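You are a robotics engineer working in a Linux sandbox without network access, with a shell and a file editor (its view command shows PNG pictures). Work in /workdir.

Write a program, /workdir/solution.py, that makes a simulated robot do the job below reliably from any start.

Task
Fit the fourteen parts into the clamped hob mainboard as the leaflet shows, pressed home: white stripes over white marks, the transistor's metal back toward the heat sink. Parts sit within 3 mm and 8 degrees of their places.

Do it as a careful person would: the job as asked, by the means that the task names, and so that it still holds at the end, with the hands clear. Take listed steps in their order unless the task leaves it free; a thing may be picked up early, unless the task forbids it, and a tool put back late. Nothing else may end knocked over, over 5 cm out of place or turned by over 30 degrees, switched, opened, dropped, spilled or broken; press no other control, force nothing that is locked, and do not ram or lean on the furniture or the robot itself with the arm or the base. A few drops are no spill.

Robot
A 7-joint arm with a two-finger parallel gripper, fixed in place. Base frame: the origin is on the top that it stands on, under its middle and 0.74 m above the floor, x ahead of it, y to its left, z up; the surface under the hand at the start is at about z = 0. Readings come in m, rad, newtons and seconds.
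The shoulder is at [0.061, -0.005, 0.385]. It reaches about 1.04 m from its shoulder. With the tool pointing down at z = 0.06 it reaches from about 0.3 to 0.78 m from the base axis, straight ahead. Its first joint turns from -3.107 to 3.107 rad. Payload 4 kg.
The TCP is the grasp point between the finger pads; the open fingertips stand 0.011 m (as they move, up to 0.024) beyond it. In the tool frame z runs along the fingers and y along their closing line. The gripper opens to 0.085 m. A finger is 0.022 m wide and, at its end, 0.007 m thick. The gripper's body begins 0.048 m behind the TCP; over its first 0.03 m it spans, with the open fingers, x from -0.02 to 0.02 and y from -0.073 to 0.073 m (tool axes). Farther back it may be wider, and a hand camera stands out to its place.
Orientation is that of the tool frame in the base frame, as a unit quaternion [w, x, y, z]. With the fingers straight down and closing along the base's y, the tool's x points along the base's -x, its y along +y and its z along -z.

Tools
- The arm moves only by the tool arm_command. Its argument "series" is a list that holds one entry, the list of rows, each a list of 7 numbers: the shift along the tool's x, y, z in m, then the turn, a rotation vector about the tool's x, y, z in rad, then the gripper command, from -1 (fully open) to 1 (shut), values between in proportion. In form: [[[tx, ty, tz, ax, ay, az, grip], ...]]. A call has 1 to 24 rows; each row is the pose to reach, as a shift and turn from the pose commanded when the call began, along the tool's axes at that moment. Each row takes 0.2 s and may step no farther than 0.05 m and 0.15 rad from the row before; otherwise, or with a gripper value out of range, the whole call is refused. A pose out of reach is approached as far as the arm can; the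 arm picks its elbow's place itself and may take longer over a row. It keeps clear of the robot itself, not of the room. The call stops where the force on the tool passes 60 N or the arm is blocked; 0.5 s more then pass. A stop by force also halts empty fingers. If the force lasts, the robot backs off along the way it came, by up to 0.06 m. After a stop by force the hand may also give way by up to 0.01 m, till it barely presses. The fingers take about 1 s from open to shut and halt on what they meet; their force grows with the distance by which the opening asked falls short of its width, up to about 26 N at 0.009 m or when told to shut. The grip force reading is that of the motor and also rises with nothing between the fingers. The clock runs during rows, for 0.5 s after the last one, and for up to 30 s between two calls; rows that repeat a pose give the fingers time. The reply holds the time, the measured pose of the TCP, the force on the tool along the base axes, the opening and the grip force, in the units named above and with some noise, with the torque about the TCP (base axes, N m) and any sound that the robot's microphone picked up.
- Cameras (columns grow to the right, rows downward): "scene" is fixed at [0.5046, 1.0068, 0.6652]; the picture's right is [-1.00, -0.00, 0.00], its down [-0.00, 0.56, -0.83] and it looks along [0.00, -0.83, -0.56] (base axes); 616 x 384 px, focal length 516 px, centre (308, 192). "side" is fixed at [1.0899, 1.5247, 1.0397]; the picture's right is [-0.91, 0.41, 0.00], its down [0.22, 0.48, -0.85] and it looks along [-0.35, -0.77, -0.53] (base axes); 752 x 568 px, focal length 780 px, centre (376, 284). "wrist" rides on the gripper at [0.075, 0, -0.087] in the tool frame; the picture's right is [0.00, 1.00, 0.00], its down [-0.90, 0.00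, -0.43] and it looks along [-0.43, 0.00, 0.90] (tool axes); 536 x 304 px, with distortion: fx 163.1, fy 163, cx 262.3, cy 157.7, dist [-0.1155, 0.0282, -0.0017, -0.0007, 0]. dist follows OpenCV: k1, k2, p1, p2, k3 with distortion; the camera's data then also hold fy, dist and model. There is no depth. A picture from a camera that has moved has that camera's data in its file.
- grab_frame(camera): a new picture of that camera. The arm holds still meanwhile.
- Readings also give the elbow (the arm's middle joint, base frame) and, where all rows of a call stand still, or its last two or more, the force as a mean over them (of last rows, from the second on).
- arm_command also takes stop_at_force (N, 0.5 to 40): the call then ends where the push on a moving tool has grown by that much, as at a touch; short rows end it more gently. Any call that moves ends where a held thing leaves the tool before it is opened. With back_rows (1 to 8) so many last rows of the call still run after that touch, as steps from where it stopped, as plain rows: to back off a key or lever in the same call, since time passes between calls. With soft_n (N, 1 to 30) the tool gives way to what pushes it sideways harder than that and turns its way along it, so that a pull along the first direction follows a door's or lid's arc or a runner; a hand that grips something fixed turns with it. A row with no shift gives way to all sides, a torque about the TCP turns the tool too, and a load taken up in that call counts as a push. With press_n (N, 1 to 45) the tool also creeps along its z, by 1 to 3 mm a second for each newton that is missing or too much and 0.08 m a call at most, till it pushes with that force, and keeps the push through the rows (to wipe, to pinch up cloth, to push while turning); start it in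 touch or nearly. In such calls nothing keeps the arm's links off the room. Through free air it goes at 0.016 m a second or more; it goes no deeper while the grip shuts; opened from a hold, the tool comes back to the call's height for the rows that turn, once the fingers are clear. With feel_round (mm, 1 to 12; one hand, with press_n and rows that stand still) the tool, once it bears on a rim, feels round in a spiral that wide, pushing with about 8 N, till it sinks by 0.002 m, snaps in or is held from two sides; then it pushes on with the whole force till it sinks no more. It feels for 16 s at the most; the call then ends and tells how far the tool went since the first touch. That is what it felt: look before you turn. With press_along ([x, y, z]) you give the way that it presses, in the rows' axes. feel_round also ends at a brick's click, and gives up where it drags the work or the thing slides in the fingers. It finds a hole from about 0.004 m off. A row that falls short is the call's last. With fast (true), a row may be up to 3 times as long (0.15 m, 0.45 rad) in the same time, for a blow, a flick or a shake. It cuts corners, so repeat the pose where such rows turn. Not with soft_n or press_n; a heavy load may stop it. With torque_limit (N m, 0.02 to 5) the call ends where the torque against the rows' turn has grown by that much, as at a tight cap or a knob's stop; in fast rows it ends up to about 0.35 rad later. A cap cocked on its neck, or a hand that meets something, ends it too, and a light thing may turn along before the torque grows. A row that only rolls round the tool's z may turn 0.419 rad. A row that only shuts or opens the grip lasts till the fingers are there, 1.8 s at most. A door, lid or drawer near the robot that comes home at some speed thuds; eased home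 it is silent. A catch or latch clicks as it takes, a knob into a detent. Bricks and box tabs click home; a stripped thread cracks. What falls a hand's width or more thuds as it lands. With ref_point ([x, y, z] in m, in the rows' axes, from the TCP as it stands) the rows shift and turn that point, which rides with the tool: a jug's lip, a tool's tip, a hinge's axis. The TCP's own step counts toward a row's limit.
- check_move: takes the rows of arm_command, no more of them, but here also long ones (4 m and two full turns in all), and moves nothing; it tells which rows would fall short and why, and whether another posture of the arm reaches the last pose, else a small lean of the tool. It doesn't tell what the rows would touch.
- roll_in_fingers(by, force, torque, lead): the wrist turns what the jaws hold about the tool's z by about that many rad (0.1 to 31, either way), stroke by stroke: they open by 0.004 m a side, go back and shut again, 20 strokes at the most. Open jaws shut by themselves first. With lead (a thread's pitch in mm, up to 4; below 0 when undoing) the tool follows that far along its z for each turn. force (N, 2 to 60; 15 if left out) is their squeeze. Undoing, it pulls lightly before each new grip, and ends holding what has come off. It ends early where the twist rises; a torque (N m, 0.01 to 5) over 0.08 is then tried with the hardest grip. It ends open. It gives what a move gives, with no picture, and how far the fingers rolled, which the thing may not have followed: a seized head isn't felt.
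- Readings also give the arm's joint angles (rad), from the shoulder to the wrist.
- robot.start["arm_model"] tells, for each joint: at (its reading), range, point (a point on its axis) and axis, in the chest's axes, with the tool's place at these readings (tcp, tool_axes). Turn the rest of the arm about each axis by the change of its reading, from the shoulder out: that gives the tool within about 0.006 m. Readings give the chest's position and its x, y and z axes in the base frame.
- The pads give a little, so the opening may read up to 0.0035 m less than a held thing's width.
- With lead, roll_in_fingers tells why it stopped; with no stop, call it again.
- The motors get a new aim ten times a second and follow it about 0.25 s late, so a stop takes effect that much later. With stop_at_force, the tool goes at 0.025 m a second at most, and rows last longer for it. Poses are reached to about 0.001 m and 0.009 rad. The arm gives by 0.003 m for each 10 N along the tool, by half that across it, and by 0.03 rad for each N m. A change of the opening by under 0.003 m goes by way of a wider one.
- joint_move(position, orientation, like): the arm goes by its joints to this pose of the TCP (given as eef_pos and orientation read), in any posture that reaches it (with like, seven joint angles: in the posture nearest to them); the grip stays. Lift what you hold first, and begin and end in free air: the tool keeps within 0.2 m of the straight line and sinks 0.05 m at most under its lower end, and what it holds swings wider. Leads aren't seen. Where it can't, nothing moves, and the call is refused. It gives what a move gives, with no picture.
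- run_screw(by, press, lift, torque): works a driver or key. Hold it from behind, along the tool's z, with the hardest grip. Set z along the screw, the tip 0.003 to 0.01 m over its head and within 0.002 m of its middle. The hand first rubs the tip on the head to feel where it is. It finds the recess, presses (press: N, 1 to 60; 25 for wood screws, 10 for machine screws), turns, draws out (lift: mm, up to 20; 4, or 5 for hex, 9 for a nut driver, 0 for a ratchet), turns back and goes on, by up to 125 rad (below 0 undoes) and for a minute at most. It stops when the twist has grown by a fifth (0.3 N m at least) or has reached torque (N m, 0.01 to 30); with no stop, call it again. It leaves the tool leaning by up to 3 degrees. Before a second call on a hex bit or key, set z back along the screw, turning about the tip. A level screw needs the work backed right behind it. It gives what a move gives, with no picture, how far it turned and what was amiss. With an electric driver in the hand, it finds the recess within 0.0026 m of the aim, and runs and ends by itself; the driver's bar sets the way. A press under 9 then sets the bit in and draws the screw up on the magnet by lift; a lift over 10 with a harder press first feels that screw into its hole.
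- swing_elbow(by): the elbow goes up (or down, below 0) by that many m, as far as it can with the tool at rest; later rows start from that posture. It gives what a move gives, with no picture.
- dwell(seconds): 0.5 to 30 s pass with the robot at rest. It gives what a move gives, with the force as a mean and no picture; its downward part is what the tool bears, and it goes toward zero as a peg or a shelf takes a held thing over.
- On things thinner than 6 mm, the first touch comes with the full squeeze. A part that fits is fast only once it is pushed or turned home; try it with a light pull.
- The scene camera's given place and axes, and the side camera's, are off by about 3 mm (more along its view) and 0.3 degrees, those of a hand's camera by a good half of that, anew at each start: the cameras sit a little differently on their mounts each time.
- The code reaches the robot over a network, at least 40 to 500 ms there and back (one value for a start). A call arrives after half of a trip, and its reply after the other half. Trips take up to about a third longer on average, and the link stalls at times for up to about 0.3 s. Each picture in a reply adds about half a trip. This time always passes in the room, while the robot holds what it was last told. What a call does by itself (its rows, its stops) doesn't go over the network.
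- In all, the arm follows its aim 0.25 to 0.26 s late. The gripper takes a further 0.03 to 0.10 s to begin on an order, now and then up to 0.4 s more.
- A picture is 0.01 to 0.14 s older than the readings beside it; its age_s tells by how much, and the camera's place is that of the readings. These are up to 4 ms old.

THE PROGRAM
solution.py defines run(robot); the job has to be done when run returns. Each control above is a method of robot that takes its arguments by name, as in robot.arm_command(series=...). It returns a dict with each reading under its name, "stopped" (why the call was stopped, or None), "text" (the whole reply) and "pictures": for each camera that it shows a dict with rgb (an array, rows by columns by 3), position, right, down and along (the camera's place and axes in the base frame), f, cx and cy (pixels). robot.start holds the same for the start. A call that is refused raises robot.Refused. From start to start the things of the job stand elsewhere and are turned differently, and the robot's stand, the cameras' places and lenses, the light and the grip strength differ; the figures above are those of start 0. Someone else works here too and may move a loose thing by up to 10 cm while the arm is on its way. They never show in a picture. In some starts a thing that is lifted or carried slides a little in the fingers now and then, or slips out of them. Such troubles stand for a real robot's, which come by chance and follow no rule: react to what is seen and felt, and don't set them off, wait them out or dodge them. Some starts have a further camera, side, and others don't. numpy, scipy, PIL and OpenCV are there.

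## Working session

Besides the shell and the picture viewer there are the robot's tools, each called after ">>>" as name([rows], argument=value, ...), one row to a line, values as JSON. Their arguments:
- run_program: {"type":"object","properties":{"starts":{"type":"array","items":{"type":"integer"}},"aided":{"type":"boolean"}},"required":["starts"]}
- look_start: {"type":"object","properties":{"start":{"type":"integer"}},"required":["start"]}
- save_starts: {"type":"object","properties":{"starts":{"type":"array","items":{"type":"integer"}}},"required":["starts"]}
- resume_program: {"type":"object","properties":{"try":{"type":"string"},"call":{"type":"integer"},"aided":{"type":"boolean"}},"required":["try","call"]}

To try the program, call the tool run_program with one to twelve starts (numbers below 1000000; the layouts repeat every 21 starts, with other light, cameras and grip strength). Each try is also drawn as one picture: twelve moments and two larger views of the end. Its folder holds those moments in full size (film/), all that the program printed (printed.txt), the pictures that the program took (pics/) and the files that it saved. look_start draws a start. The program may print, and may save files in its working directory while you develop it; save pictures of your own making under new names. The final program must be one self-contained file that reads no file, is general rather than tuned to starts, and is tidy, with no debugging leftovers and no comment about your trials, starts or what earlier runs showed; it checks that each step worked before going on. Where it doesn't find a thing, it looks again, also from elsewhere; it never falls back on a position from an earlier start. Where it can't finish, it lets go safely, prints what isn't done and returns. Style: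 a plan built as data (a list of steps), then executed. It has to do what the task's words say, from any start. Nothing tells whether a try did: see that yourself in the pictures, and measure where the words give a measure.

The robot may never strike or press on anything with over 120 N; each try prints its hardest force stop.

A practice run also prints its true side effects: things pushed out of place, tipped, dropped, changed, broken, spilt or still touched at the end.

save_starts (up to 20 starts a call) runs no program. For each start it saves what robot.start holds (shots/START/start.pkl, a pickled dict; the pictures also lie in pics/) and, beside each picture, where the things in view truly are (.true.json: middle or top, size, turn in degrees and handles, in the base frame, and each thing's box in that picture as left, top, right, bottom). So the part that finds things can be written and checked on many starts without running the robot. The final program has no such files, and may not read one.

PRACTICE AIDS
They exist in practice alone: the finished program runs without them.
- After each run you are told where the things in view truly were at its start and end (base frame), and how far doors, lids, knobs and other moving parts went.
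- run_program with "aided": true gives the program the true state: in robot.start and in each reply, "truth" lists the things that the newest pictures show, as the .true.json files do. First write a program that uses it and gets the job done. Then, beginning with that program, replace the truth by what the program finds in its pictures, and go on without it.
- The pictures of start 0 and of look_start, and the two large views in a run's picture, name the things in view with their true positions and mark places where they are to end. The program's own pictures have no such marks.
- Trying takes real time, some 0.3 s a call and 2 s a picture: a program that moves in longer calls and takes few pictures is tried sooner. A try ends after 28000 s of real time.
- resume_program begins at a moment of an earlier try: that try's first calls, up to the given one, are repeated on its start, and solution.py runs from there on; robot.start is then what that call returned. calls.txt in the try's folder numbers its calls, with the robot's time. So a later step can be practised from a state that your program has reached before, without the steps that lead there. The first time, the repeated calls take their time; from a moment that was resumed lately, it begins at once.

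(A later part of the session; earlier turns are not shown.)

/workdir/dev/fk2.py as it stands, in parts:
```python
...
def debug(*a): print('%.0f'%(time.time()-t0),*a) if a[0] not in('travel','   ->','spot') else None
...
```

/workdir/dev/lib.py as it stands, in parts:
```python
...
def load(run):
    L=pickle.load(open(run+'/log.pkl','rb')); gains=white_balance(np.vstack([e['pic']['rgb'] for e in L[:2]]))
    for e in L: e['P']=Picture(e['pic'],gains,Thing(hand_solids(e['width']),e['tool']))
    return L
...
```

View /workdir/runs/011_start0/film.png

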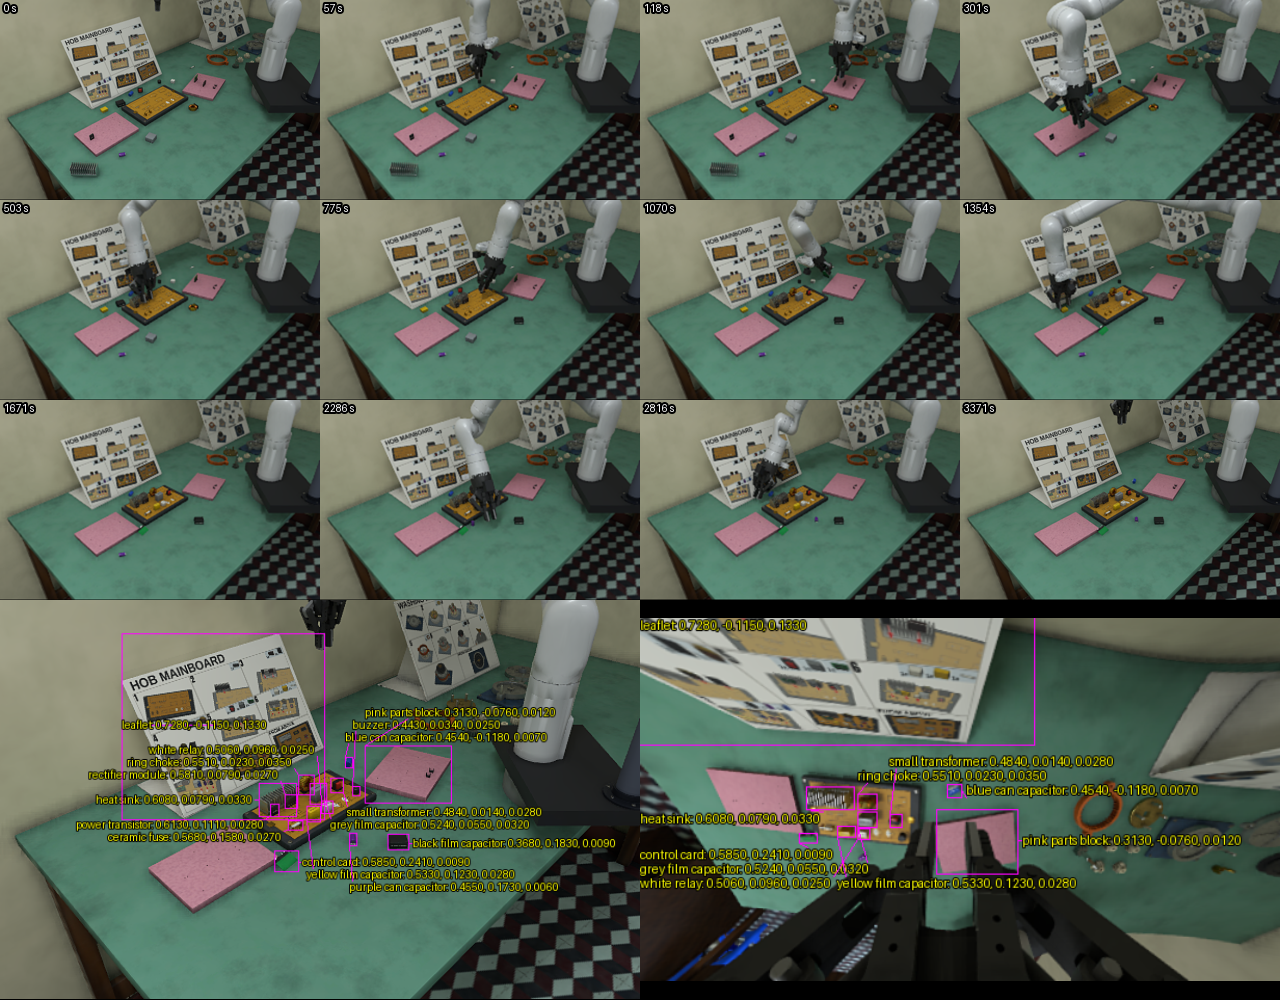

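```bash
cd /workdir && cat > dev/calls.py <<'E'
import sys,pickle,numpy as np
np.set_printoptions(precision=1,suppress=True,linewidth=200)
L,N=pickle.load(open(f'/workdir/runs/{sys.argv[1]}/log.pkl','rb'))
for i in range(int(sys.argv[2]),int(sys.argv[3])+1):
    n,k,r=L[i-1]
    if n=='arm_command':
        rows=np.array(k['series'][0]); o={a:b for a,b in k.items() if a not in('series','press_along')}
        print(i,len(rows),'rows last',rows[-1,:3]*1000,'rot %.2f'%np.linalg.norm(rows[-1,3:6]),'open',np.unique((1-rows[:,6])*42.5,return_counts=True),o,'->',np.array(r['eef_pos'])*1000,'w %.1f'%(r['width']*1000),r['force'],r.get('heard') or '',(r['stopped'] or '')[:70],'REACH' if 'out of reach' in r['text'] else '')
    else: print(i,n,k if n!='joint_move' else '',r.get('joint angles',''))
E
python3 dev/calls.py 011_start0 255 262; grep -v "travel\|   ->\| spot \|grasp" runs/011_start0/debug.txt | cut -c1-210 | sed -n '110,215p'
```

```text
255 3 rows last [0. 0. 0.] rot 0.00 open (array([0.]), array([3])) {'press_n': 12, 'feel_round': 4} -> [498.5  -3.3  46.1] w 36.1 [0.1, 0.2, 0.9] snap stopped in row 3: it sank and bears again, or is held from two sides;  
256 3 rows last [0. 0. 0.] rot 0.00 open (array([0.]), array([3])) {'press_n': 14} -> [498.2  -3.1  45.8] w 36.1 [-3.4, 0.9, 13.5]   
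257 2 rows last [-4.2  0.1 -4.1] rot 0.00 open (array([0.]), array([2])) {} -> [498.4  -3.3  46.1] w 36.1 [-1.0, -0.7, 2.4]   
258 2 rows last [-0.8  0.  -0.7] rot 0.00 open (array([0.]), array([2])) {} -> [498.5  -3.3  46.1] w 36.1 [0.7, -0.5, 0.2]   
259 1 rows last [0. 0. 0.] rot 0.00 open (array([41.1]), array([1])) {} -> [498.5  -3.2  46. ] w 40.5 [0.3, -0.2, -0.2]   
260 2 rows last [-11.4   0.1 -11.2] rot 0.00 open (array([41.1]), array([2])) {} -> [498.5  -3.8  62.5] w 40.5 [0.0, 0.1, 0.6]   
261 22 rows last [119.6  65.7 -97.7] rot 1.72 open (array([20.]), array([22])) {} -> [436.9 153.   49.7] w 35.9 [0.2, 1.1, 7.9] pop  
262 1 rows last [0. 0. 0.] rot 0.00 open (array([20.]), array([1])) {} -> [436.9 152.9  49.7] w 35.9 [-0.9, 0.3, 9.3]   
#427 map 0.71 [-0.006   0.2645  0.    ] 2
#457 map 0.67 [-0.003   0.2665  0.    ] 2
#457    errors [('black capacitor', 'ERR [143.6, -200.0, 22.8] dy'), ('control card', 'ERR [-10.0, -126.2, 22.7] dy')]
#457 SURVEY 1184.5 10 [] 43
#466 inspect relay 3 (0.66, 0.85, 0.062, False, 'at [170.7, 74.4, 8.0] up [0.0, 1.0, 0.0] yaw 102', 'ERR [-0.1, -0.4, 0.7] dyaw -1 tilt 89/90')
#466 move relay plug_in 7.5 1.2 0.019 0.004 [[1.0, 0.0, 0.0], [0.0, -0.7, -0.7]] at [4.0, -42.0, 28.0] up [0.0, 0.0, 1.0] yaw 0
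#473 hover 1.0018497 0.0267 0.027
#477 shut 0.0189 0.019 [-0.1647 -0.5809  0.144 ] [-0.1 -0.2  0.1]
#487    at [ 0.6 -0.   8.9] [-0.   0.3  0.9] 0.0189 None 
#488    at [0.1 0.2 5.2] [-0.6  0.4 -1.8] 0.0189 None 
#489    at [-0.2  1.  -0. ] [1.4 0.  9.8] 0.0189 snap 
#494 ===== yellow capacitor 1296.5
#504 inspect yellow capacitor 3 (0.52, 0.71, 0.049, False, 'at [-179.5, 121.7, 6.5] up [0.0, 1.0, 0.0] yaw 177', 'ERR [-0.5, -0.6, 0.2] dyaw 0 tilt 89/90')
#504 move yellow capacitor set_down 8.9 3.9 0.027 0.004 [[1.0, 0.0, 0.0], [0.0, -1.0, -0.0]] at [-45.0, -135.0, 6.5] up [0.0, 1.0, 0.0] yaw -44
#512 hover 0.7968429 0.0344 0.035
#516 shut 0.0269 0.027 [-0.4566 -0.0821 -0.9627] [-0.6 -0.6 -0.2]
#525 down [-0.1432  0.3376 -0.1   ] [0.3 0.1 0.3] stopped in row 4: the force on the tool changed by as much as was asked; the commanded pose now lies on the row's line, as far along as the tool got
#527 ===== yellow capacitor 1390.9
#535 inspect yellow capacitor 3 (0.6, 0.78, 0.035, False, 'at [-44.7, -135.6, 6.5] up [0.0, 1.0, 0.0] yaw -45', 'ERR [-0.7, -0.2, 0.2] dyaw 0 tilt 89/90')
#535 move yellow capacitor plug_in 9.3 2.6 0.027 0.004 [[-1.0, -0.0, -0.0], [0.0, -0.6, -0.8]] at [-34.0, -42.0, 31.0] up [0.0, 0.0, 1.0] yaw 180
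#542 hover 0.781031 0.0347 0.035
#546 shut 0.027 0.027 [ 0.0283  0.3388 -0.0318] [-0.8  1.   1. ]
#553    at [0.5 0.9 8.7] [-0.2  0.1 -0.9] 0.027 None 
#554    at [0.1 0.6 6.6] [ 0.2 -0.9 -0.3] 0.027 None 
#555    at [0.6 0.8 1. ] [-2.4  1.4  7.9] 0.027 snap 
#559 ===== fuse 1470.6
#570 inspect fuse 3 (0.68, 0.84, 0.836, False, 'at [376.3, 112.3, 3.1] up [0.0, 0.0, 1.0] yaw 179', 'ERR [-0.2, -0.1, 0.9] dyaw 0 tilt 0/0')
#570 move fuse clip_in 12.6 4.1 0.0063 0.004 [[0.0, -1.0, 0.0], [0.0, 0.0, -1.0]] at [-82.0, -42.0, 33.4] up [0.0, 0.0, 1.0] yaw 180
#577 hover 0.7506717 0.0138 0.0143
#581 shut 0.0062 0.0063 [-0.2704  0.4421  0.1155] [-0.2 -0.2 -0.6]
#589 STOP stopped in row 1: the held thing left the tool; the commanded pose is now the measured one [-0.2, 0.1, 0.0]
#590 on clips [0.2373 0.3137 1.1   ] [0.1 0.1 0.6]
#595 fuse touch [0.346  0.0225 4.4776] [ 0.4 -0.6  0. ]
#596 fuse press [1.746  0.2225 0.7776] [-2.4 -0.9 10.4] snap
#597 ===== buzzer 1556.2
#607 inspect buzzer 3 (0.46, 0.48, 0.001, False, 'at [135.3, 116.1, 13.0] up [0.0, 0.0, 1.0] yaw -134', 'ERR [-0.1, -0.5, 0.8] dyaw -68 tilt 0/0')
#612 inspect buzzer 5 (0.41, 0.5, 0.0, False, 'at [135.4, 116.0, 13.0] up [0.0, 0.0, 1.0] yaw -142', 'ERR [-0.3, -0.5, 0.8] dyaw -76 tilt 0/0')
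#612 move buzzer set_down 5.4 2.0 0.016 0.004 [[0.0, 1.0, 0.0], [0.7, -0.0, -0.7]] at [-45.0, -135.0, 8.0] up [-1.0, 0.0, 0.0] yaw -134
#621 hover None 0.024 0.024
#628 shut 0.0166 0.016 [-2.7835 -0.2284 -1.6174] [0.3 0.  0.5]
#639 down [-0.0432 -1.2472  0.5306] [ 0.7 -0.1  0.7] stopped in row 4: the force on the tool changed by as much as was asked; the commanded pose now lies on the row's line, as far along as the tool got
#641 ===== buzzer 1692.1
#649 inspect buzzer 3 (0.5, 0.59, 0.078, False, 'at [-44.7, -132.8, 7.9] up [-0.23, 0.97, 0.0] yaw -46', 'ERR [-0.7, -0.2, 0.6] dyaw -1 tilt 89/90')
#649 move buzzer plug_in 7.2 0.9 0.016 0.004 [[-1.0, -0.2, 0.0], [0.2, -0.6, -0.8]] at [93.0, -42.0, 27.0] up [0.0, 0.0, 1.0] yaw 0
#653 hover 0.5922802 0.0245 0.024
#657 shut 0.016 0.016 [ 0.3163 -0.4626 -0.2901] [ 0.4 -0.6  0.8]
#667    at [-0.2 -0.2  9. ] [-0.1 -0.1 -0.2] 0.016 None 
#668    at [0.7 0.5 4.4] [-0.1 -0.7  0.6] 0.016 None 
#669    at [0.7 1.  3.9] [ 0.3 -1.   9. ] 0.016 None 
#670    at [-0.3 -0.7  2.4] [4.2 1.  7.5] 0.016 None 
#671    at [-1.3 -0.7  2.2] [ 4.2  1.8 15.6] 0.016 None 
#672    at [-1.7 -0.7  1.6] [ 4.4  0.8 21.8] 0.0161 None 
#680 down [-0.2625 -0.6899 -0.1   ] [ 0.1 -0.1  1.6] stopped in row 6: the force on the tool changed by as much as was asked; the commanded pose now lies on the row's line, as far along as the tool got
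#682 TROUBLE it did not snap home
#682 ===== buzzer 1812.5
#689 inspect buzzer 3 (0.52, 0.6, 0.083, False, 'at [-43.7, -133.3, 7.9] up [-0.18, -0.98, 0.0] yaw 127', 'ERR [-0.2, -0.5, 0.6] dyaw 178 tilt 89/90')
#689 move buzzer plug_in 7.5 0.9 0.016 0.004 [[1.0, -0.2, 0.0], [0.1, 0.6, -0.8]] at [93.0, -42.0, 27.0] up [0.0, 0.0, 1.0] yaw 180
#696 hover 0.58338106 0.0235 0.024
#699 shut 0.0157 0.016 [-0.247   0.1587 -0.2865] [-0.4 -0.8 -0.7]
#708    at [-0.6 -0.   9. ] [-0.   0.3  0. ] 0.0157 None 
#709    at [ 0.5 -0.3  4.3] [-0.1 -0.   1.4] 0.0157 None 
#710    at [ 0.6 -0.6  3.9] [-0.8  0.7 10.1] 0.0157 None 
#711 STOP stopped in row 3: it sank and bears again, or is held from two sides; the commanded pose is now the measured one [0.2, 0.1, 0.0]
#711    at [-0.1  2.3 -0.3] [ 0.2 -0.1  0. ] 0.0161 snap 
#715 ===== purple can 1902.7
#723 inspect purple can 3 (0.63, 0.84, 0.063, False, 'at [-284.1, -133.6, 5.9] up [-0.24, 0.97, 0.0] yaw -120', 'ERR [0.1, -0.2, 0.7] dyaw 0 tilt 89/90')
#723 move purple can set_down 8.1 4.1 0.012382280148500808 0.004 [[-1.0, -0.2, 0.0], [0.2, -1.0, -0.0]] at [-45.0, -135.0, 5.9] up [-0.24, 0.97, 0.0] yaw -30
#729 hover 0.6490554 0.0209 0.020382280148500808
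#733 shut 0.0119 0.012382280148500808 [-0.1053  0.6838 -0.4314] [ 0.1 -0.3  1.1]
#741 down [-0.0686 -0.0036  0.2   ] [-0.3 -0.2  0.5] stopped in row 4: the force on the tool changed by as much as was asked; the commanded pose now lies on the row's line, as far along as the tool got
#743 ===== purple can 1971.7
#752 inspect purple can 3 (0.6, 0.8, 0.082, False, 'at [-44.9, -135.4, 6.0] up [-0.26, 0.96, 0.0] yaw -31', 'ERR [-0.7, -0.1, 0.7] dyaw 0 tilt 89/90')
#752 move purple can plug_in 7.4 1.1 0.012382280148500808 0.004 [[-1.0, -0.3, 0.0], [0.2, -0.6, -0.8]] at [64.0, -42.0, 30.6] up [0.0, 0.0, 1.0] yaw 0
#757 hover 0.5095056 0.02 0.020382280148500808
#761 shut 0.0119 0.012382280148500808 [-0.5799 -0.312  -0.5742] [ 0.6 -0.1 -0.1]
#770    at [0.5 0.7 8.9] [-0.1  0.1  0. ] 0.0119 None 
#771    at [-0.2  0.3  6.7] [-0.4 -0.2  0.4] 0.0119 None 
#772    at [-0.7  1.2  6.6] [ 1.6 -0.2 10.3] 0.0119 None 
#773    at [-2.6  1.7 -0.9] [ 3.7 -1.8  6.5] 0.0125 None 
#774    at [-3.6  5.9 -2.5] [ 5.6  3.7 15.7] 0.0125 None 
#775    at [-3.9  5.8 -2.9] [ 5.2  3.  20.3] 0.0125 None 
#783 down [-0.7038  0.3289  1.8   ] [-0.9  0.5  0.7] stopped in row 3: the force on the tool changed by as much as was asked; the commanded pose now lies on the row's line, as far along as the tool got
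#785 TROUBLE it did not snap home
#785 ===== purple can 2085.6
#793 inspect purple can 3 (0.61, 0.79, 0.113, False, 'at [-48.3, -141.1, 5.9] up [-0.24, 0.97, 0.0] yaw -32', 'ERR [-0.2, -0.7, 0.7] dyaw 0 tilt 89/90')
#793 move purple can plug_in 4.9 1.1 0.012382280148500808 0.004 [[-1.0, -0.2, 0.0], [0.2, -0.6, -0.8]] at [64.0, -42.0, 30.6] up [0.0, 0.0, 1.0] yaw 0
#799 hover 0.53612924 0.0201 0.020382280148500808
#803 shut 0.0121 0.012382280148500808 [-0.2968 -0.3484 -0.9394] [0.1 0.1 1.1]
#805 STOP stopped in row 20: the held thing left the tool; the commanded pose is now the measured one [0.7, -3.3, 0.2]
#806 TROUBLE it slipped out of the fingers
#806 ===== purple can 2145.8
#816 map 0.67 [-0.006   0.2645  0.    ] 2
#841 map 0.66 [-0.003   0.2685  0.    ] 2
#841    errors [('black capacitor', 'ERR [143.6, -200.0, 22.8] dy'), ('control card', 'ERR [-10.0, -126.2, 22.7] dy')]
#841 SURVEY 2227.2 10 [] 21
#851 inspect purple can 3 (0.4, 0.57, 0.015, False, 'at [-100.4, -89.3, 10.6] up [0.0, 0.0, -1.0] yaw -91', 'ERR [-0.5, -0.7, 0.3] dyaw -16 tilt 180/180')
#858 inspect purple can 5 (0.44, 0.59, 0.005, False, 'at [-100.5, -89.2, 10.6] up [0.0, 0.0, -1.0] yaw -62', 'ERR [-0.3, -0.6, 0.3] dyaw 12 tilt 179/180')
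#858 move purple can set_down 5.0 1.8 0.012382280148500808 0.004 [[-0.0, -1.0, -0.0], [-0.7, 0.0, 0.7]] at [-75.0, -195.0, 6.2] up [1.0, -0.0, 0.0] yaw 45
#861 hover None 0.0203 0.020382280148500808
#865 shut 0.013 0.012382280148500808 [-0.4086  0.6746 -0.5917] [ 0.3 -0.1  0.2]
#871 REFUSED joint_move it found no way there; nothing moved
#874 REFUSED joint_move it found no way there; nothing moved
#879 down [ 0.5987 -0.1439  0.    ] [-0.2  0.2  0.4] stopped in row 5: the force on the tool changed by as much as was asked; the commanded pose now lies on the row's line, as far along as the tool got
#881 TROUBLE the arm finds no way there
#881 ===== purple can 2379.0
#890 inspect purple can 3 (0.46, 0.66, 0.09, False, 'at [-100.4, -88.3, 10.6] up [0.0, 0.0, -1.0] yaw -85', 'ERR [0.2, -0.3, 0.3] dyaw -12 tilt 179/180')
```

```bash
cd /workdir && cat > dev/v.sh <<'E'
#!/bin/bash
# compact view of a run's debug file: v.sh RUN FROM TO [extra grep -v]
awk -v a=$2 -v b=$3 '{n=substr($1,2)+0; if(n>=a&&n<=b)print}' /workdir/runs/$1/debug.txt | grep -v "travel\|   ->\| spot \|grasp\| map \|${4:-zzzz}" | sed -E 's/stopped in row [0-9]+: the force on the tool changed.*/touch/; s/; the commanded pose is now the measured one//; s/([0-9]\.[0-9]{3})[0-9]+/\1/g; s/ None $//; s/, /,/g; s/  +/ /g; s/-?0\.0([],])/0\1/g; s/\.0([],])/\1/g; s/STOP stopped in row . it sank and bears.*/sank/' | grep -v "=====\| sank\|it sank" | cut -c1-170
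E
chmod +x dev/v.sh; dev/v.sh 011_start0 890 1050 | head -40; echo; grep "travel\|   ->" runs/011_start0/debug.txt | awk '{n=substr($1,2)+0; if((n>=224&&n<=229)||(n>=865&&n<=879))print}' | cut -c1-200
```

```text
#890 inspect purple can 3 (0.46,0.66,0.09,False,'at [-100.4,-88.3,10.6] up [0,0,-1] yaw -85','ERR [0.2,-0.3,0.3] dyaw -12 tilt 179/180')
#890 move purple can set_down 4.8 1.6 0.012 0.004 [[0,1,0],[-0.8,0,0.6]] at [-45,-135,6.2] up [1,0,0] yaw 45
#896 hover 0.821 0.019 0.020
#900 shut 0.012 0.012 [ 0.238 -0.363 0.126] [ 0.2 -0.4 0.9]
#906 down [ 0.456 0.910 -0.338] [-0.6 -0.1 0.4] touch
#916 inspect purple can 3 (0.65,0.75,0.051,False,'at [-46.6,-135,6.3] up [0.97,-0.24,0] yaw 130','ERR [-0.2,-0.3,0.9] dyaw 88 tilt 89/90')
#916 move purple can set_down 4.7 3.1 0.027 0.004 [[0,0,-1],[-1,0.2,0]] at [-45,-135,6.2] up [1,0,0] yaw 45
#922 hover 0.651 0.035 0.035
#926 shut 0.026 0.027 [ 0.062 -0.091 -0.742 ] [-0.4 -0.1 0.4]
#932 down [0.377 0.094 0.407] [-1.1 1. 0.6] touch
#942 inspect purple can 3 (0.65,0.8,0.072,False,'at [-46.4,-133.1,6.3] up [1,-0.07,0] yaw 135','ERR [-0.7,-0.8,0.9] dyaw 171 tilt 89/90')
#942 move purple can set_down 4.9 3.3 0.027 0.004 [[0,0,-1],[-1,0.1,0]] at [-15,-135,6.2] up [1,0,0] yaw 45
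#945 hover 0.801 0.035 0.035
#949 shut 0.026 0.027 [0.405 0.646 0.312] [-0.5 0.6 0.6]
#955 down [-0.410 -0.899 -0.007] [ 0. -0.6 0.9] touch
#967 inspect purple can 3 (0.64,0.78,0.084,False,'at [-13.9,-134.5,6.3] up [0.99,-0.11,0] yaw 134','ERR [-0.8,-0.7,0.9] dyaw 89 tilt 89/90')
#967 move purple can set_down 4.8 3.2 0.027 0.004 [[0,0,-1],[-1,0.1,0]] at [-15,-135,6.2] up [1,0,0] yaw 45
#971 hover 0.699 0.035 0.035
#975 shut 0.027 0.027 [-0.020 -0.738 -0.399] [-0.5 -0.2 0.6]
#982 down [ 0.309 -0.699 0.090] [-0.1 0. -0.1] touch
#994 inspect purple can 3 (0.63,0.78,0.05,False,'at [-15,-133.3,6.3] up [1,-0.09,0] yaw 134','ERR [-0.1,-0.8,0.9] dyaw 89 tilt 89/90')
#994 move purple can set_down 4.9 3.3 0.027 0.004 [[0,0,-1],[-1,0.1,0]] at [-15,-135,6.2] up [1,0,0] yaw 45
#1000 hover 0.671 0.035 0.035
#1004 shut 0.027 0.027 [0.314 0.398 0.407] [-0.2 0.2 0.1]
#1011 down [0.977 0.100 0.438] [-0.8 -0.3 0.2] touch
#1023 inspect purple can 3 (0.63,0.79,0.04,False,'at [-15.5,-133.5,6.3] up [0.99,-0.11,0] yaw 133','ERR [-1,-0.3,0.9] dyaw 88 tilt 89/90')
#1023 move purple can set_down 4.8 3.2 0.027 0.004 [[0,0,-1],[-1,0.1,0]] at [-15,-135,6.2] up [1,0,0] yaw 45
#1029 hover 0.723 0.035 0.035
#1033 shut 0.026 0.027 [ 0.667 -0.042 -0.087] [-0.6 0.7 0.5]
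#1040 down [-0.064 0.400 0.116] [-0.1 0.8 0.2] touch

#225 travel none 6 [1.15 1.17 0.19 1.67 0.7  0.94 0.45] [ 1.04  1.21 -0.    1.64  0.88  1.04  0.3 ] [1.16 1.24 0.19 1.63 0.7  0.92 0.43]
#226    -> True [1.16 1.21 0.19 1.64 0.7  0.93 0.44] [0.0011 0.0083] None
#866 travel none None [ 0.96  0.92  0.23  2.08 -1.23 -0.5   0.11] [ 0.52  1.31  0.68  1.96 -1.8   1.48 -0.13] None
#868 travel elbow None [ 0.97  0.88  0.26  2.09 -1.27 -0.48  0.17] [ 0.52  1.31  0.68  1.96 -1.8   1.48 -0.13] None
#871 travel joints None [ 0.76  0.43 -0.04  2.   -1.96 -0.72  1.09] [ 0.52  1.31  0.68  1.96 -1.8   1.48 -0.13] None
#874 travel joints None [ 0.76  0.43 -0.04  2.   -1.95 -0.72  1.09] [ 0.52  1.31  0.68  1.96 -1.8   1.48 -0.13] None
#874 travel none 17 [ 0.76  0.43 -0.04  2.   -1.95 -0.72  1.09] [ 0.79  1.08  0.    2.03 -1.13 -0.72  0.05] [ 0.8   1.11  0.02  2.02 -1.1  -0.71  0.01]
#875    -> True [ 0.8   1.08  0.02  2.02 -1.13 -0.7   0.04] [0.0021 0.0083] None
```

```bash
cd /workdir && dev/v.sh 011_start4 0 700 "hover\|shut\| at \[" | head -90
```

```text
#3 board 0.83 [ 0.226 -0.281 0.02 ]
#25 CAL [ 0.229 -0.282 0.02 ] [ 0.231 -0.522 1.409 -1.045 -4.285 -1.519] 0.868
#47 errors []
#47 SURVEY 104.7 10 [] 52
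#54 inspect heat sink 3 (0.57,0.94,0.273,False,'at [-232.3,119.6,22] up [0,0,1] yaw -170','ERR [-0.3,1.1,0] dyaw 0 tilt 0/0')
#72 down [0.958 0.237 5.1 ] [ 0.4 0.9 -0.5] touch
#74 TROUBLE it did not snap home
#80 inspect heat sink 3 (0.57,0.88,0.212,False,'at [-236.1,132,14] up [0,1,0] yaw 176','ERR [-0.4,0.7,0] dyaw 0 tilt 89/90')
#95 down [ 0.654 -0.443 0.1 ] [ 0.7 -0.4 -0.9] touch
#106 inspect heat sink 3 (0,-0.98,0.79,False,'at [-288.6,-236.7,20.3] up [0,0.4,0.92] yaw -97','ERR [-140.9,27.5,-29.4] dyaw 37 tilt 23/56')
#106 TROUBLE it is not where it seemed to be
#134 NO TRAVEL [ 0.579 -0.482 0.01 ] [0. 0. 1.] None
#150 NO TRAVEL [-0.220 -0.481 0.01 ] [0. 0. 1.] None
#161 errors [('heat sink','ERR [-55.4,-139.3,-75] d')]
#161 SURVEY 402.5 8 [] 30
#167 STOP stopped in row 1: the held thing left the tool [-0.5,-0.2,-0.4]
#184 inspect heat sink 3 (0.26,-0.04,0.045,False,'at [314,181.7,40] up [-1,0,0] yaw -29','ERR [0.8,-7.9,22] dyaw 169 tilt 89/23')
#192 inspect heat sink 5 (0.26,0.07,0.099,False,'at [300.2,177.5,20.3] up [0,0.4,0.92] yaw -17','ERR [11.7,-3.4,-0.4] dyaw 181 tilt 23/23')
#192 TROUBLE it is not where it seemed to be
#234 errors [('transistor','ERR [-713.7,96.5,-8.5] dya'),('buzzer','ERR [709.8,-97.8,13.2] dya')]
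#234 SURVEY 638.7 10 [] 12
#246 inspect heat sink 3 (0.31,0.41,0.241,False,'at [312.6,173.5,20.3] up [0,0.4,0.92] yaw -18','ERR [-0.7,0.7,-0.4] dyaw 180 tilt 23/23')
#252 early [-0.088 -0.357 26.274 ] [-0.4 -0.1 0.9]
#253 TROUBLE the fingers met something
#260 inspect heat sink 3 (0.24,0.33,0.222,False,'at [312.2,173.1,20.3] up [0,0.4,0.92] yaw -18','ERR [-0.3,1,-0.4] dyaw 180 tilt 23/23')
#271 inspect heat sink 5 (0.23,0.26,0.209,False,'at [312.7,174.1,20.3] up [0,0.4,0.92] yaw -19','ERR [-0.8,0,-0.4] dyaw 179 tilt 23/23')
#297 HEARD pop
#307 inspect transistor 3 (0.37,0.23,0.004,False,'at [415.2,-102.7,16.5] up [0,0,1] yaw -131','ERR [-710.6,96.1,-8.5] dyaw 224 tilt 0/0')
#314 inspect transistor 5 (0.39,0.19,0.004,False,'at [416.1,-105.8,10.5] up [0,0,-1] yaw 27','ERR [-711.5,99.2,-8.5] dyaw 23 tilt 179/0')
#314 TROUBLE it is not where it seemed to be
#349 STOP stopped in row 15: the held thing left the tool [-0.4,0.4,0.8]
#349 HEARD thud
#349 NO TRAVEL [-0.170 -0.441 0.01 ] [0. 0. 1.] stopped in row 15: the held thing left the tool
#360 errors [('heat sink','ERR [109.4,84.9,19] dyaw')]
#360 SURVEY 988.9 9 [] 19
#370 inspect transistor 3 (0.6,0.49,0.045,False,'at [-294.7,-6.2,24.5] up [0,0,1] yaw 6','ERR [-0.8,-1.1,-0.5] dyaw 2 tilt 0/0')
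#409 inspect rectifier 3 (0.56,0.6,0.059,False,'at [229.3,-51.5,24] up [0,0,1] yaw -1','ERR [-0.8,0.7,0] dyaw 1 tilt 0/0')
#443 inspect black capacitor 3 (0.49,0.66,0.046,False,'at [-98.7,108.6,8.5] up [0,1,0] yaw 42','ERR [-0.9,0,-0.5] dyaw 180 tilt 89/90')
#458 down [ 0.351 -0.717 0.6 ] [ 0.5 -0.3 0.5] touch
#471 inspect black capacitor 3 (0.57,0.6,0.036,False,'at [255.1,106.1,8.5] up [0,1,0] yaw 30','ERR [-0.3,-0.4,-0.5] dyaw 179 tilt 89/90')
#487 down [-0.383 1.169 -0.1 ] [-0.3 0. 0.3] touch
#499 inspect black capacitor 3 (0.58,0.6,0.038,False,'at [255.9,104.6,8.5] up [0,1,0] yaw 30','ERR [-1,0,-0.5] dyaw 179 tilt 89/90')
#513 down [-1.345 0.058 0. ] [-0.7 -0.8 0.3] touch
#525 inspect black capacitor 3 (0.58,0.6,0.03,False,'at [256.8,105.4,8.5] up [0,1,0] yaw 29','ERR [-1,-0.8,-0.5] dyaw 179 tilt 89/90')
#537 down [-0.301 -0.144 0.1 ] [ 0.5 -0.3 0.6] touch
#547 inspect black capacitor 3 (0.58,0.6,0.034,False,'at [256,105.3,8.5] up [0,1,0] yaw 30','ERR [-0.2,0.3,-0.5] dyaw 179 tilt 89/90')
#558 down [ 0.178 -0.709 0.1 ] [0. 1.1 0.3] touch
#568 inspect black capacitor 3 (0.57,0.6,0.037,False,'at [254.9,105.8,8.5] up [0,1,0] yaw 30','ERR [-0.1,-0.2,-0.5] dyaw 180 tilt 89/90')
#581 down [-0.705 0.143 0.1 ] [-0.2 0.1 0.2] touch
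#593 inspect black capacitor 3 (0.57,0.59,0.034,False,'at [256.1,105.4,8.5] up [0,1,0] yaw 30','ERR [-0.3,-0.8,-0.5] dyaw 180 tilt 89/90')
#605 down [-0.112 0.968 0.4 ] [-0.2 0.1 1.3] touch
#616 inspect black capacitor 3 (0.58,0.61,0.036,False,'at [255.8,104.4,8.5] up [0,1,0] yaw 30','ERR [-0.9,0.2,-0.5] dyaw 179 tilt 89/90')
#632 down [0.718 0.747 0. ] [ 0. -0.1 0.2] touch
#644 inspect black capacitor 3 (0.56,0.59,0.034,False,'at [254.5,104.7,8.5] up [0,1,0] yaw 30','ERR [-0.6,-0.1,-0.5] dyaw 180 tilt 89/90')
#658 down [ 0.674 -0.409 0.2 ] [ 0.3 -0.3 0.8] touch
#668 inspect black capacitor 3 (0.57,0.6,0.033,False,'at [255,105.7,8.5] up [0,1,0] yaw 29','ERR [-0.2,-0.1,-0.5] dyaw 179 tilt 89/90')
#682 down [-1.242 -0.146 0.2 ] [-0.5 -0.5 0.7] touch
#693 inspect ring choke 3 (0.45,0.52,0.145,False,'at [-53.1,-184.1,8] up [0,-1,0] yaw -145','ERR [-1.6,0.5,0] dyaw 180 tilt 89/90')
```

```bash
cd /workdir && dev/v.sh 011_start4 54 106 "inspect"; python3 dev/calls.py 011_start4 62 70 | cut -c1-200;  python3 dev/calls.py 011_start4 95 100 | cut -c1-200; python3 dev/calls.py 011_start4 250 253 | cut -c1-200
```

```text
#54 move heat sink plug_in 12.7 4.3 0.028 0.004 [[0,1,0],[0,0,-1]] at [-56,42,36] up [0,0,1] yaw 0
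#56 hover 0.762 0.036 0.036
#60 shut 0.028 0.028 [-0.396 0.241 0.382] [-0.5 -0.6 0.2]
#65 at [-0.5 -0.2 12. ] [ 0.2 1.5 -0.2] 0.028
#65 at [-0.5 -0.2 12. ] [ 0.2 1.5 -0.2] 0.028
#72 down [0.958 0.237 5.1 ] [ 0.4 0.9 -0.5] touch
#74 TROUBLE it did not snap home
#80 move heat sink set_down 6.0 4.0 0.08 0.004 [[1,0,0],[0,-1,0]] at [-345,-195,14] up [0,1,0] yaw -179
#84 hover 0.193 0.085 0.085
#88 shut 0.079 0.08 [-0.447 -0.457 -0.685] [-0.4 -0.1 2.8]
#95 down [ 0.654 -0.443 0.1 ] [ 0.7 -0.4 -0.9] touch
#106 TROUBLE it is not where it seemed to be
62 22 rows last [ 92.   52.3 -16.3] rot 1.59 open (array([0.]), array([22])) {} -> [ 361.3 -365.5   86.7] w 28.0 [0.0, 0.1, -0.5]   
63 22 rows last [-56.7  67.4  21.3] rot 1.38 open (array([0.]), array([22])) {} -> [ 285.  -323.3   66. ] w 28.0 [0.3, -0.1, -0.7]   
64 2 rows last [0. 0. 0.] rot 0.00 open (array([0.]), array([2])) {} -> [ 285.1 -323.5   66.1] w 28.0 [0.5, -1.0, -1.4]   
65 2 rows last [0.  0.  6.8] rot 0.00 open (array([0.]), array([2])) {'stop_at_force': 3} -> [ 285.5 -323.9   62.3] w 28.0 [-0.2, -1.5, -0.2]  stopped in row 2: the force on the tool changed by as muc
66 3 rows last [ -0.   0. -16.] rot 0.00 open (array([0.]), array([3])) {} -> [ 285.2 -323.7   78.8] w 28.0 [0.8, 0.1, -0.9]   
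67 22 rows last [113.5  57.9  -4.2] rot 1.99 open (array([0.]), array([22])) {} -> [ 398.9 -381.6   83.2] w 28.0 [0.4, 0.7, 0.0]   
68 16 rows last [ -7.8 -67.4  30.4] rot 0.98 open (array([0.]), array([16])) {} -> [ 461.2 -401.8   48.9] w 28.0 [-0.3, 0.5, -0.4]   
69 2 rows last [-0.7 -0.1  0.5] rot 0.01 open (array([0.]), array([2])) {} -> [ 461.  -401.5   48.6] w 28.0 [-1.4, -0.5, -0.7]   
70 2 rows last [-0.8 -0.4  0.2] rot 0.01 open (array([0.]), array([2])) {} -> [ 462.4 -402.3   48.4] w 28.0 [-0.2, 1.0, -0.6]   
95 12 rows last [ 0.1 -0.  12. ] rot 0.00 open (array([0.]), array([12])) {'stop_at_force': 2} -> [575.3 -90.3  15.8] w 79.9 [0.7, -0.4, -0.9]  stopped in row 5: the force on the tool changed by as mu
96 1 rows last [0. 0. 0.] rot 0.00 open (array([85.]), array([1])) {} -> [575.2 -90.2  15.7] w 85.1 [-0.3, 0.1, -0.5]   
97 2 rows last [ -0.1   0.  -12. ] rot 0.00 open (array([85.]), array([2])) {} -> [574.8 -90.2  27.7] w 85.1 [-0.2, 0.3, 0.4]   
98 9 rows last [-73.3   0.  -22.8] rot 0.01 open (array([20.]), array([9])) {} -> [ 575.4 -162.7   53.5] w 80.1 [-0.4, 0.6, -0.1]   
99 1 rows last [0. 0. 0.] rot 0.00 open (array([20.]), array([1])) {} -> [ 575.3 -162.6   53.3] w 80.1 [0.3, 0.2, 0.1]   
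100 grab_frame {'camera': 'wrist'} 
250 2 rows last [-0.2 -0.7  0.1] rot 0.01 open (array([36.]), array([2])) {} -> [ -82.2 -449.8   72.7] w 36.3 [0.3, -0.3, -0.8]   
251 grab_frame {'camera': 'wrist'} 
252 10 rows last [-0.1 14.7 33.9] rot 0.00 open (array([36.]), array([10])) {'stop_at_force': 3} -> [ -81.5 -450.    60. ] w 36.3 [-0.4, -0.1, 0.9]  stopped in row 5: the force on the tool changed by 
253 5 rows last [  0.1 -15.5 -35.4] rot 0.00 open (array([36.]), array([5])) {} -> [ -81.7 -450.4   98.5] w 36.3 [-1.1, 0.3, 0.2]   
```

```bash
cd /workdir && dev/v.sh 011_start12 0 1100 "hover\|shut\| at \[-\?[0-9 ]*\.[0-9]* " | grep -v "^#[0-9]* down" | cut -c1-150 | head -90
```

```text
#3 board 0.86 [ 0.277 -0.334 0.02 ]
#20 CAL [ 0.280 -0.332 0.021] [ 0.079 1.637 -2.245 -1.507 0.868 1.299] 0.925
#43 errors []
#43 SURVEY 105.4 10 [] 68
#53 inspect heat sink 3 (0.34,0.46,0.23,False,'at [-266,-262.3,22] up [0,0,1] yaw -127','ERR [0.7,-0.2,1.4] dyaw 181 tilt 0/0')
#53 move heat sink plug_in 12.8 4.3 0.028 0.004 [[0,1,0],[0,0,-1]] at [-56,42,36] up [0,0,1] yaw 0
#78 HEARD pop
#88 inspect transistor 3 (0.34,0.22,0.08,False,'at [-322.2,4.6,30.5] up [0,0,1] yaw -1','ERR [-0.5,9.8,7.9] dyaw 3 tilt 0/0')
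#96 inspect transistor 5 (0.19,-0.04,0.002,True,'at [-320.4,2.7,29.3] up [0.51,0.37,0.78] yaw 52','ERR [49.9,7.8,11.4] dyaw 137 tilt 38/90')
#96 TROUBLE it is not where it seemed to be
#135 errors [('heat sink','ERR [-211.8,-37.2,-32.6] d'),('transformer','ERR [-767.7,28.1,-3.1] dya')]
#135 SURVEY 348.5 10 [] 61
#145 inspect transistor 3 (0.56,0.64,0.065,False,'at [-267.6,12.7,16.5] up [0,-1,0] yaw -85','ERR [7.9,8.1,1.9] dyaw -2 tilt 89/90')
#145 move transistor plug_in 7.0 0.8 0.016 0.004 [[1,0,0],[0,0.6,-0.8]] at [-82,23,30.5] up [0,0,1] yaw 0
#150 REFUSED joint_move it found no way there; nothing moved
#153 REFUSED joint_move it found no way there; nothing moved
#153 TROUBLE the arm finds no way there
#164 inspect transistor 3 (0.58,0.68,0.06,False,'at [-264.5,22.2,16.5] up [0,-1,0] yaw -92','ERR [-0.3,0.2,0.9] dyaw 0 tilt 89/90')
#164 move transistor plug_in 6.3 0.7 0.016 0.004 [[-1,0,0],[0,0.7,-0.7]] at [-82,23,30.5] up [0,0,1] yaw 0
#172 early [-1.141 0.514 6.685] [ 0.1 0. -1. ]
#173 TROUBLE the fingers met something
#181 inspect transistor 3 (0.56,0.83,0.087,False,'at [-263.3,21.7,16.5] up [0,-1,0] yaw -92','ERR [0.6,-0.3,0.9] dyaw 0 tilt 89/90')
#181 move transistor plug_in 4.1 0.4 0.016 0.004 [[1,0,0],[0,0.6,-0.8]] at [-82,23,30.5] up [0,0,1] yaw 0
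#186 TROUBLE it has been moved
#222 errors [('heat sink','ERR [-223.8,-29.2,-54.6] d'),('transformer','ERR [-760.1,74.8,-1.1] dya')]
#222 SURVEY 593.3 10 [] 30
#233 inspect transistor 3 (0.57,0.87,0.087,False,'at [-263.1,21.6,16.5] up [0,-1,0] yaw -91','ERR [0.4,-0.1,0.9] dyaw 0 tilt 89/90')
#233 move transistor plug_in 3.8 0.7 0.016 0.004 [[-1,0,0],[0,0.7,-0.7]] at [-82,23,30.5] up [0,0,1] yaw 0
#239 early [-0.094 -0.546 8.585] [ 0.4 -0.4 -0.3]
#240 TROUBLE the fingers met something
#250 inspect transistor 3 (0.56,0.86,0.078,False,'at [-263.1,21.6,16.5] up [0,-1,0] yaw -91','ERR [0.4,-0.2,0.9] dyaw 0 tilt 89/90')
#250 move transistor plug_in 1.6 0.4 0.016 0.004 [[1,0,0],[0,0.6,-0.8]] at [-82,23,30.5] up [0,0,1] yaw 0
#255 TROUBLE it has been moved
#291 errors [('heat sink','ERR [-134.8,-49.2,-52.6] d')]
#291 SURVEY 788.7 10 [] 68
#302 inspect transistor 3 (0.6,0.82,0.09,False,'at [-263.2,21.9,16.5] up [0,-1,0] yaw -92','ERR [0.4,-0.5,0.9] dyaw 0 tilt 89/90')
#302 move transistor plug_in 1.3 0.7 0.016 0.004 [[-1,0,0],[0,0.7,-0.7]] at [-82,23,30.5] up [0,0,1] yaw 0
#306 early [ 0.767 -0.087 8.585] [ 0. -0.2 -0.4]
#307 TROUBLE the fingers met something
#315 inspect transistor 3 (0.57,0.81,0.082,False,'at [-263.5,22,16.5] up [0,-1,0] yaw -92','ERR [-0.3,-0.6,0.9] dyaw 0 tilt 89/90')
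#315 move transistor plug_in -0.9 0.4 0.016 0.004 [[1,0,0],[0,0.6,-0.8]] at [-82,23,30.5] up [0,0,1] yaw 0
#318 TROUBLE it has been moved
#355 errors [('heat sink','ERR [-192.8,-51.2,-51.6] d'),('transformer','ERR [-766.9,34.6,1.1] dyaw')]
#355 SURVEY 985.6 10 [] 64
#363 inspect transistor 3 (0.57,0.78,0.084,False,'at [-263.5,22.1,16.5] up [0,-1,0] yaw -92','ERR [-0.2,-0.7,0.9] dyaw 0 tilt 89/90')
#363 move transistor plug_in -1.2 0.7 0.016 0.004 [[-1,0,0],[0,0.7,-0.7]] at [-82,23,30.5] up [0,0,1] yaw 0
#366 early [ 0.125 0.005 12.185] [-0.6 0.4 1.7]
#367 TROUBLE the fingers met something
#378 inspect transistor 3 (0.55,0.85,0.094,False,'at [-263.9,22.2,16.5] up [0,-1,0] yaw -92','ERR [0.2,0.2,0.9] dyaw 0 tilt 89/90')
#378 move transistor plug_in -3.1 0.7 0.016 0.004 [[1,0,0],[0,0.6,-0.8]] at [-82,23,30.5] up [0,0,1] yaw 0
#384 TROUBLE it has been moved
#394 inspect rectifier 3 (0.53,0.58,0.07,False,'at [297.7,-44.7,24] up [0,0,1] yaw 17','ERR [-0.3,0,1.4] dyaw 0 tilt 0/0')
#394 move rectifier plug_in 10.9 3.4 0.03 0.004 [[1,0,0],[0,0,-1]] at [-36,23,30] up [0,0,1] yaw 0
#407 STOP stopped in row 9: the held thing left the tool [-0.6,-0.1,-1]
#408 TROUBLE it slipped out of the fingers
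#447 errors [('heat sink','ERR [305.2,-133.2,2.4] dya')]
#447 SURVEY 1232.8 10 [] 55
#458 inspect rectifier 3 (0.62,0.74,0.078,False,'at [298.3,-6,29] up [-1,0,0] yaw 43','ERR [0.2,0.3,1.4] dyaw -2 tilt 89/90')
#458 move rectifier set_down -0.2 -0.4 0.026 0.004 [[0,0,-1],[0.5,0.8,0]] at [345,165,2.5] up [0,-1,0] yaw 120
#476 inspect rectifier 3 (0.5,0.72,0.09,False,'at [297.9,-5.6,29] up [-1,0,0] yaw 41','ERR [0.7,-0.2,1.4] dyaw 15 tilt 89/90')
#476 move rectifier set_down 0.4 3.6 0.005 0.004 [[0,1,0],[1,0,0]] at [225,75,15] up [-1,0,0] yaw 30
#502 inspect rectifier 3 (0.4,0.78,0.099,False,'at [224,74.8,15] up [-1,0,0] yaw 29','ERR [0.8,-0.1,1.4] dyaw -1 tilt 89/90')
#502 move rectifier set_down 1.3 4.0 0.005 0.004 [[0,1,0],[1,0,0]] at [225,75,15] up [-1,0,0] yaw 30
#525 inspect rectifier 3 (0.38,0.79,0.103,False,'at [224.7,75.1,15] up [-1,0,0] yaw 28','ERR [1.1,0.6,1.4] dyaw -1 tilt 89/90')
#525 move rectifier set_down 1.3 4.0 0.005 0.004 [[0,1,0],[1,0,0]] at [225,75,15] up [-1,0,0] yaw 30
#552 inspect rectifier 3 (0.39,0.75,0.092,False,'at [225.2,75.1,15] up [-1,0,0] yaw 28','ERR [0.7,0.5,1.4] dyaw -1 tilt 89/90')
#552 move rectifier set_down 1.3 4.0 0.005 0.004 [[0,1,0],[1,0,0]] at [225,75,15] up [-1,0,0] yaw 30
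#577 inspect rectifier 3 (0.39,0.75,0.104,False,'at [224.7,76.5,15] up [-1,0,0] yaw 28','ERR [1.1,0.1,1.4] dyaw -1 tilt 89/90')
#577 move rectifier set_down 1.3 4.0 0.005 0.004 [[0,1,0],[1,0,0]] at [225,75,15] up [-1,0,0] yaw 30
#598 inspect rectifier 3 (0.38,0.78,0.097,False,'at [224.9,74.7,15] up [-1,0,0] yaw 28','ERR [0.9,-0.1,1.4] dyaw -1 tilt 89/90')
#598 move rectifier set_down 1.3 4.0 0.005 0.004 [[0,1,0],[1,0,0]] at [225,75,15] up [-1,0,0] yaw 30
#624 inspect rectifier 3 (0.39,0.78,0.1,False,'at [224.8,76,15] up [-1,0,0] yaw 28','ERR [1,0.6,1.4] dyaw -1 tilt 89/90')
#624 move rectifier set_down 1.3 4.0 0.005 0.004 [[0,1,0],[1,0,0]] at [225,75,15] up [-1,0,0] yaw 30
#648 inspect rectifier 3 (0.39,0.78,0.105,False,'at [225.5,75.6,15] up [-1,0,0] yaw 28','ERR [1.3,0,1.4] dyaw -1 tilt 89/90')
#648 move rectifier set_down 1.3 4.0 0.005 0.004 [[0,1,0],[1,0,0]] at [225,75,15] up [-1,0,0] yaw 30
#669 NO VIEW [ 0.039 -0.565 0.009] [ 0.401 -0.915 0.8 ]
#669 inspect black capacitor 2 (0.61,0.66,0.018,False,'at [240.3,233.3,8.5] up [0,1,0] yaw -157','ERR [0.5,-0.3,0.9] dyaw 0 tilt 89/90')
#674 inspect black capacitor 4 (0.55,0.58,0.008,False,'at [240.3,233.3,8.5] up [0,1,0] yaw -157','ERR [0.6,-0.3,0.9] dyaw 0 tilt 89/90')
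#674 move black capacitor set_down 0.3 3.5 0.036 0.004 [[-1,0,0],[0,-0.9,0.5]] at [315,195,8.5] up [0,1,0] yaw -149
#697 inspect black capacitor 3 (0.61,0.65,0.019,False,'at [315.5,195.1,8.5] up [0,1,0] yaw -150','ERR [0.1,-0.2,0.9] dyaw 0 tilt 89/90')
#697 move black capacitor set_down 1.3 4.0 0.036 0.004 [[1,0,0],[0,-1,0]] at [315,195,8.5] up [0,1,0] yaw -149
#722 inspect black capacitor 3 (0.66,0.67,0.029,False,'at [314.4,194.8,8.5] up [0,1,0] yaw -151','ERR [0.2,0.1,0.9] dyaw -1 tilt 89/90')
#722 move black capacitor set_down 1.3 4.0 0.036 0.004 [[1,0,0],[0,-1,0]] at [315,195,8.5] up [0,1,0] yaw -149
#746 inspect black capacitor 3 (0.63,0.65,0.016,False,'at [315.1,194.5,8.5] up [0,1,0] yaw -150','ERR [0.5,0.4,0.9] dyaw 0 tilt 89/90')
#746 move black capacitor set_down 1.3 4.0 0.036 0.004 [[1,0,0],[0,-1,0]] at [315,195,8.5] up [0,1,0] yaw -149
#769 inspect black capacitor 3 (0.66,0.67,0.025,False,'at [315.2,195.3,8.5] up [0,1,0] yaw -150','ERR [0.3,-0.4,0.9] dyaw 0 tilt 89/90')
#769 move black capacitor set_down 1.3 4.0 0.036 0.004 [[1,0,0],[0,-1,0]] at [315,195,8.5] up [0,1,0] yaw -149
#792 inspect black capacitor 3 (0.66,0.67,0.028,False,'at [315.4,195.6,8.5] up [0,1,0] yaw -150','ERR [0.1,-0.7,0.9] dyaw 0 tilt 89/90')
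#792 move black capacitor set_down 1.3 4.0 0.036 0.004 [[1,0,0],[0,-1,0]] at [315,195,8.5] up [0,1,0] yaw -149
#813 inspect black capacitor 3 (0.66,0.67,0.029,False,'at [314.8,195.1,8.5] up [0,1,0] yaw -150','ERR [-0.2,-0.2,0.9] dyaw 0 tilt 89/90')
```

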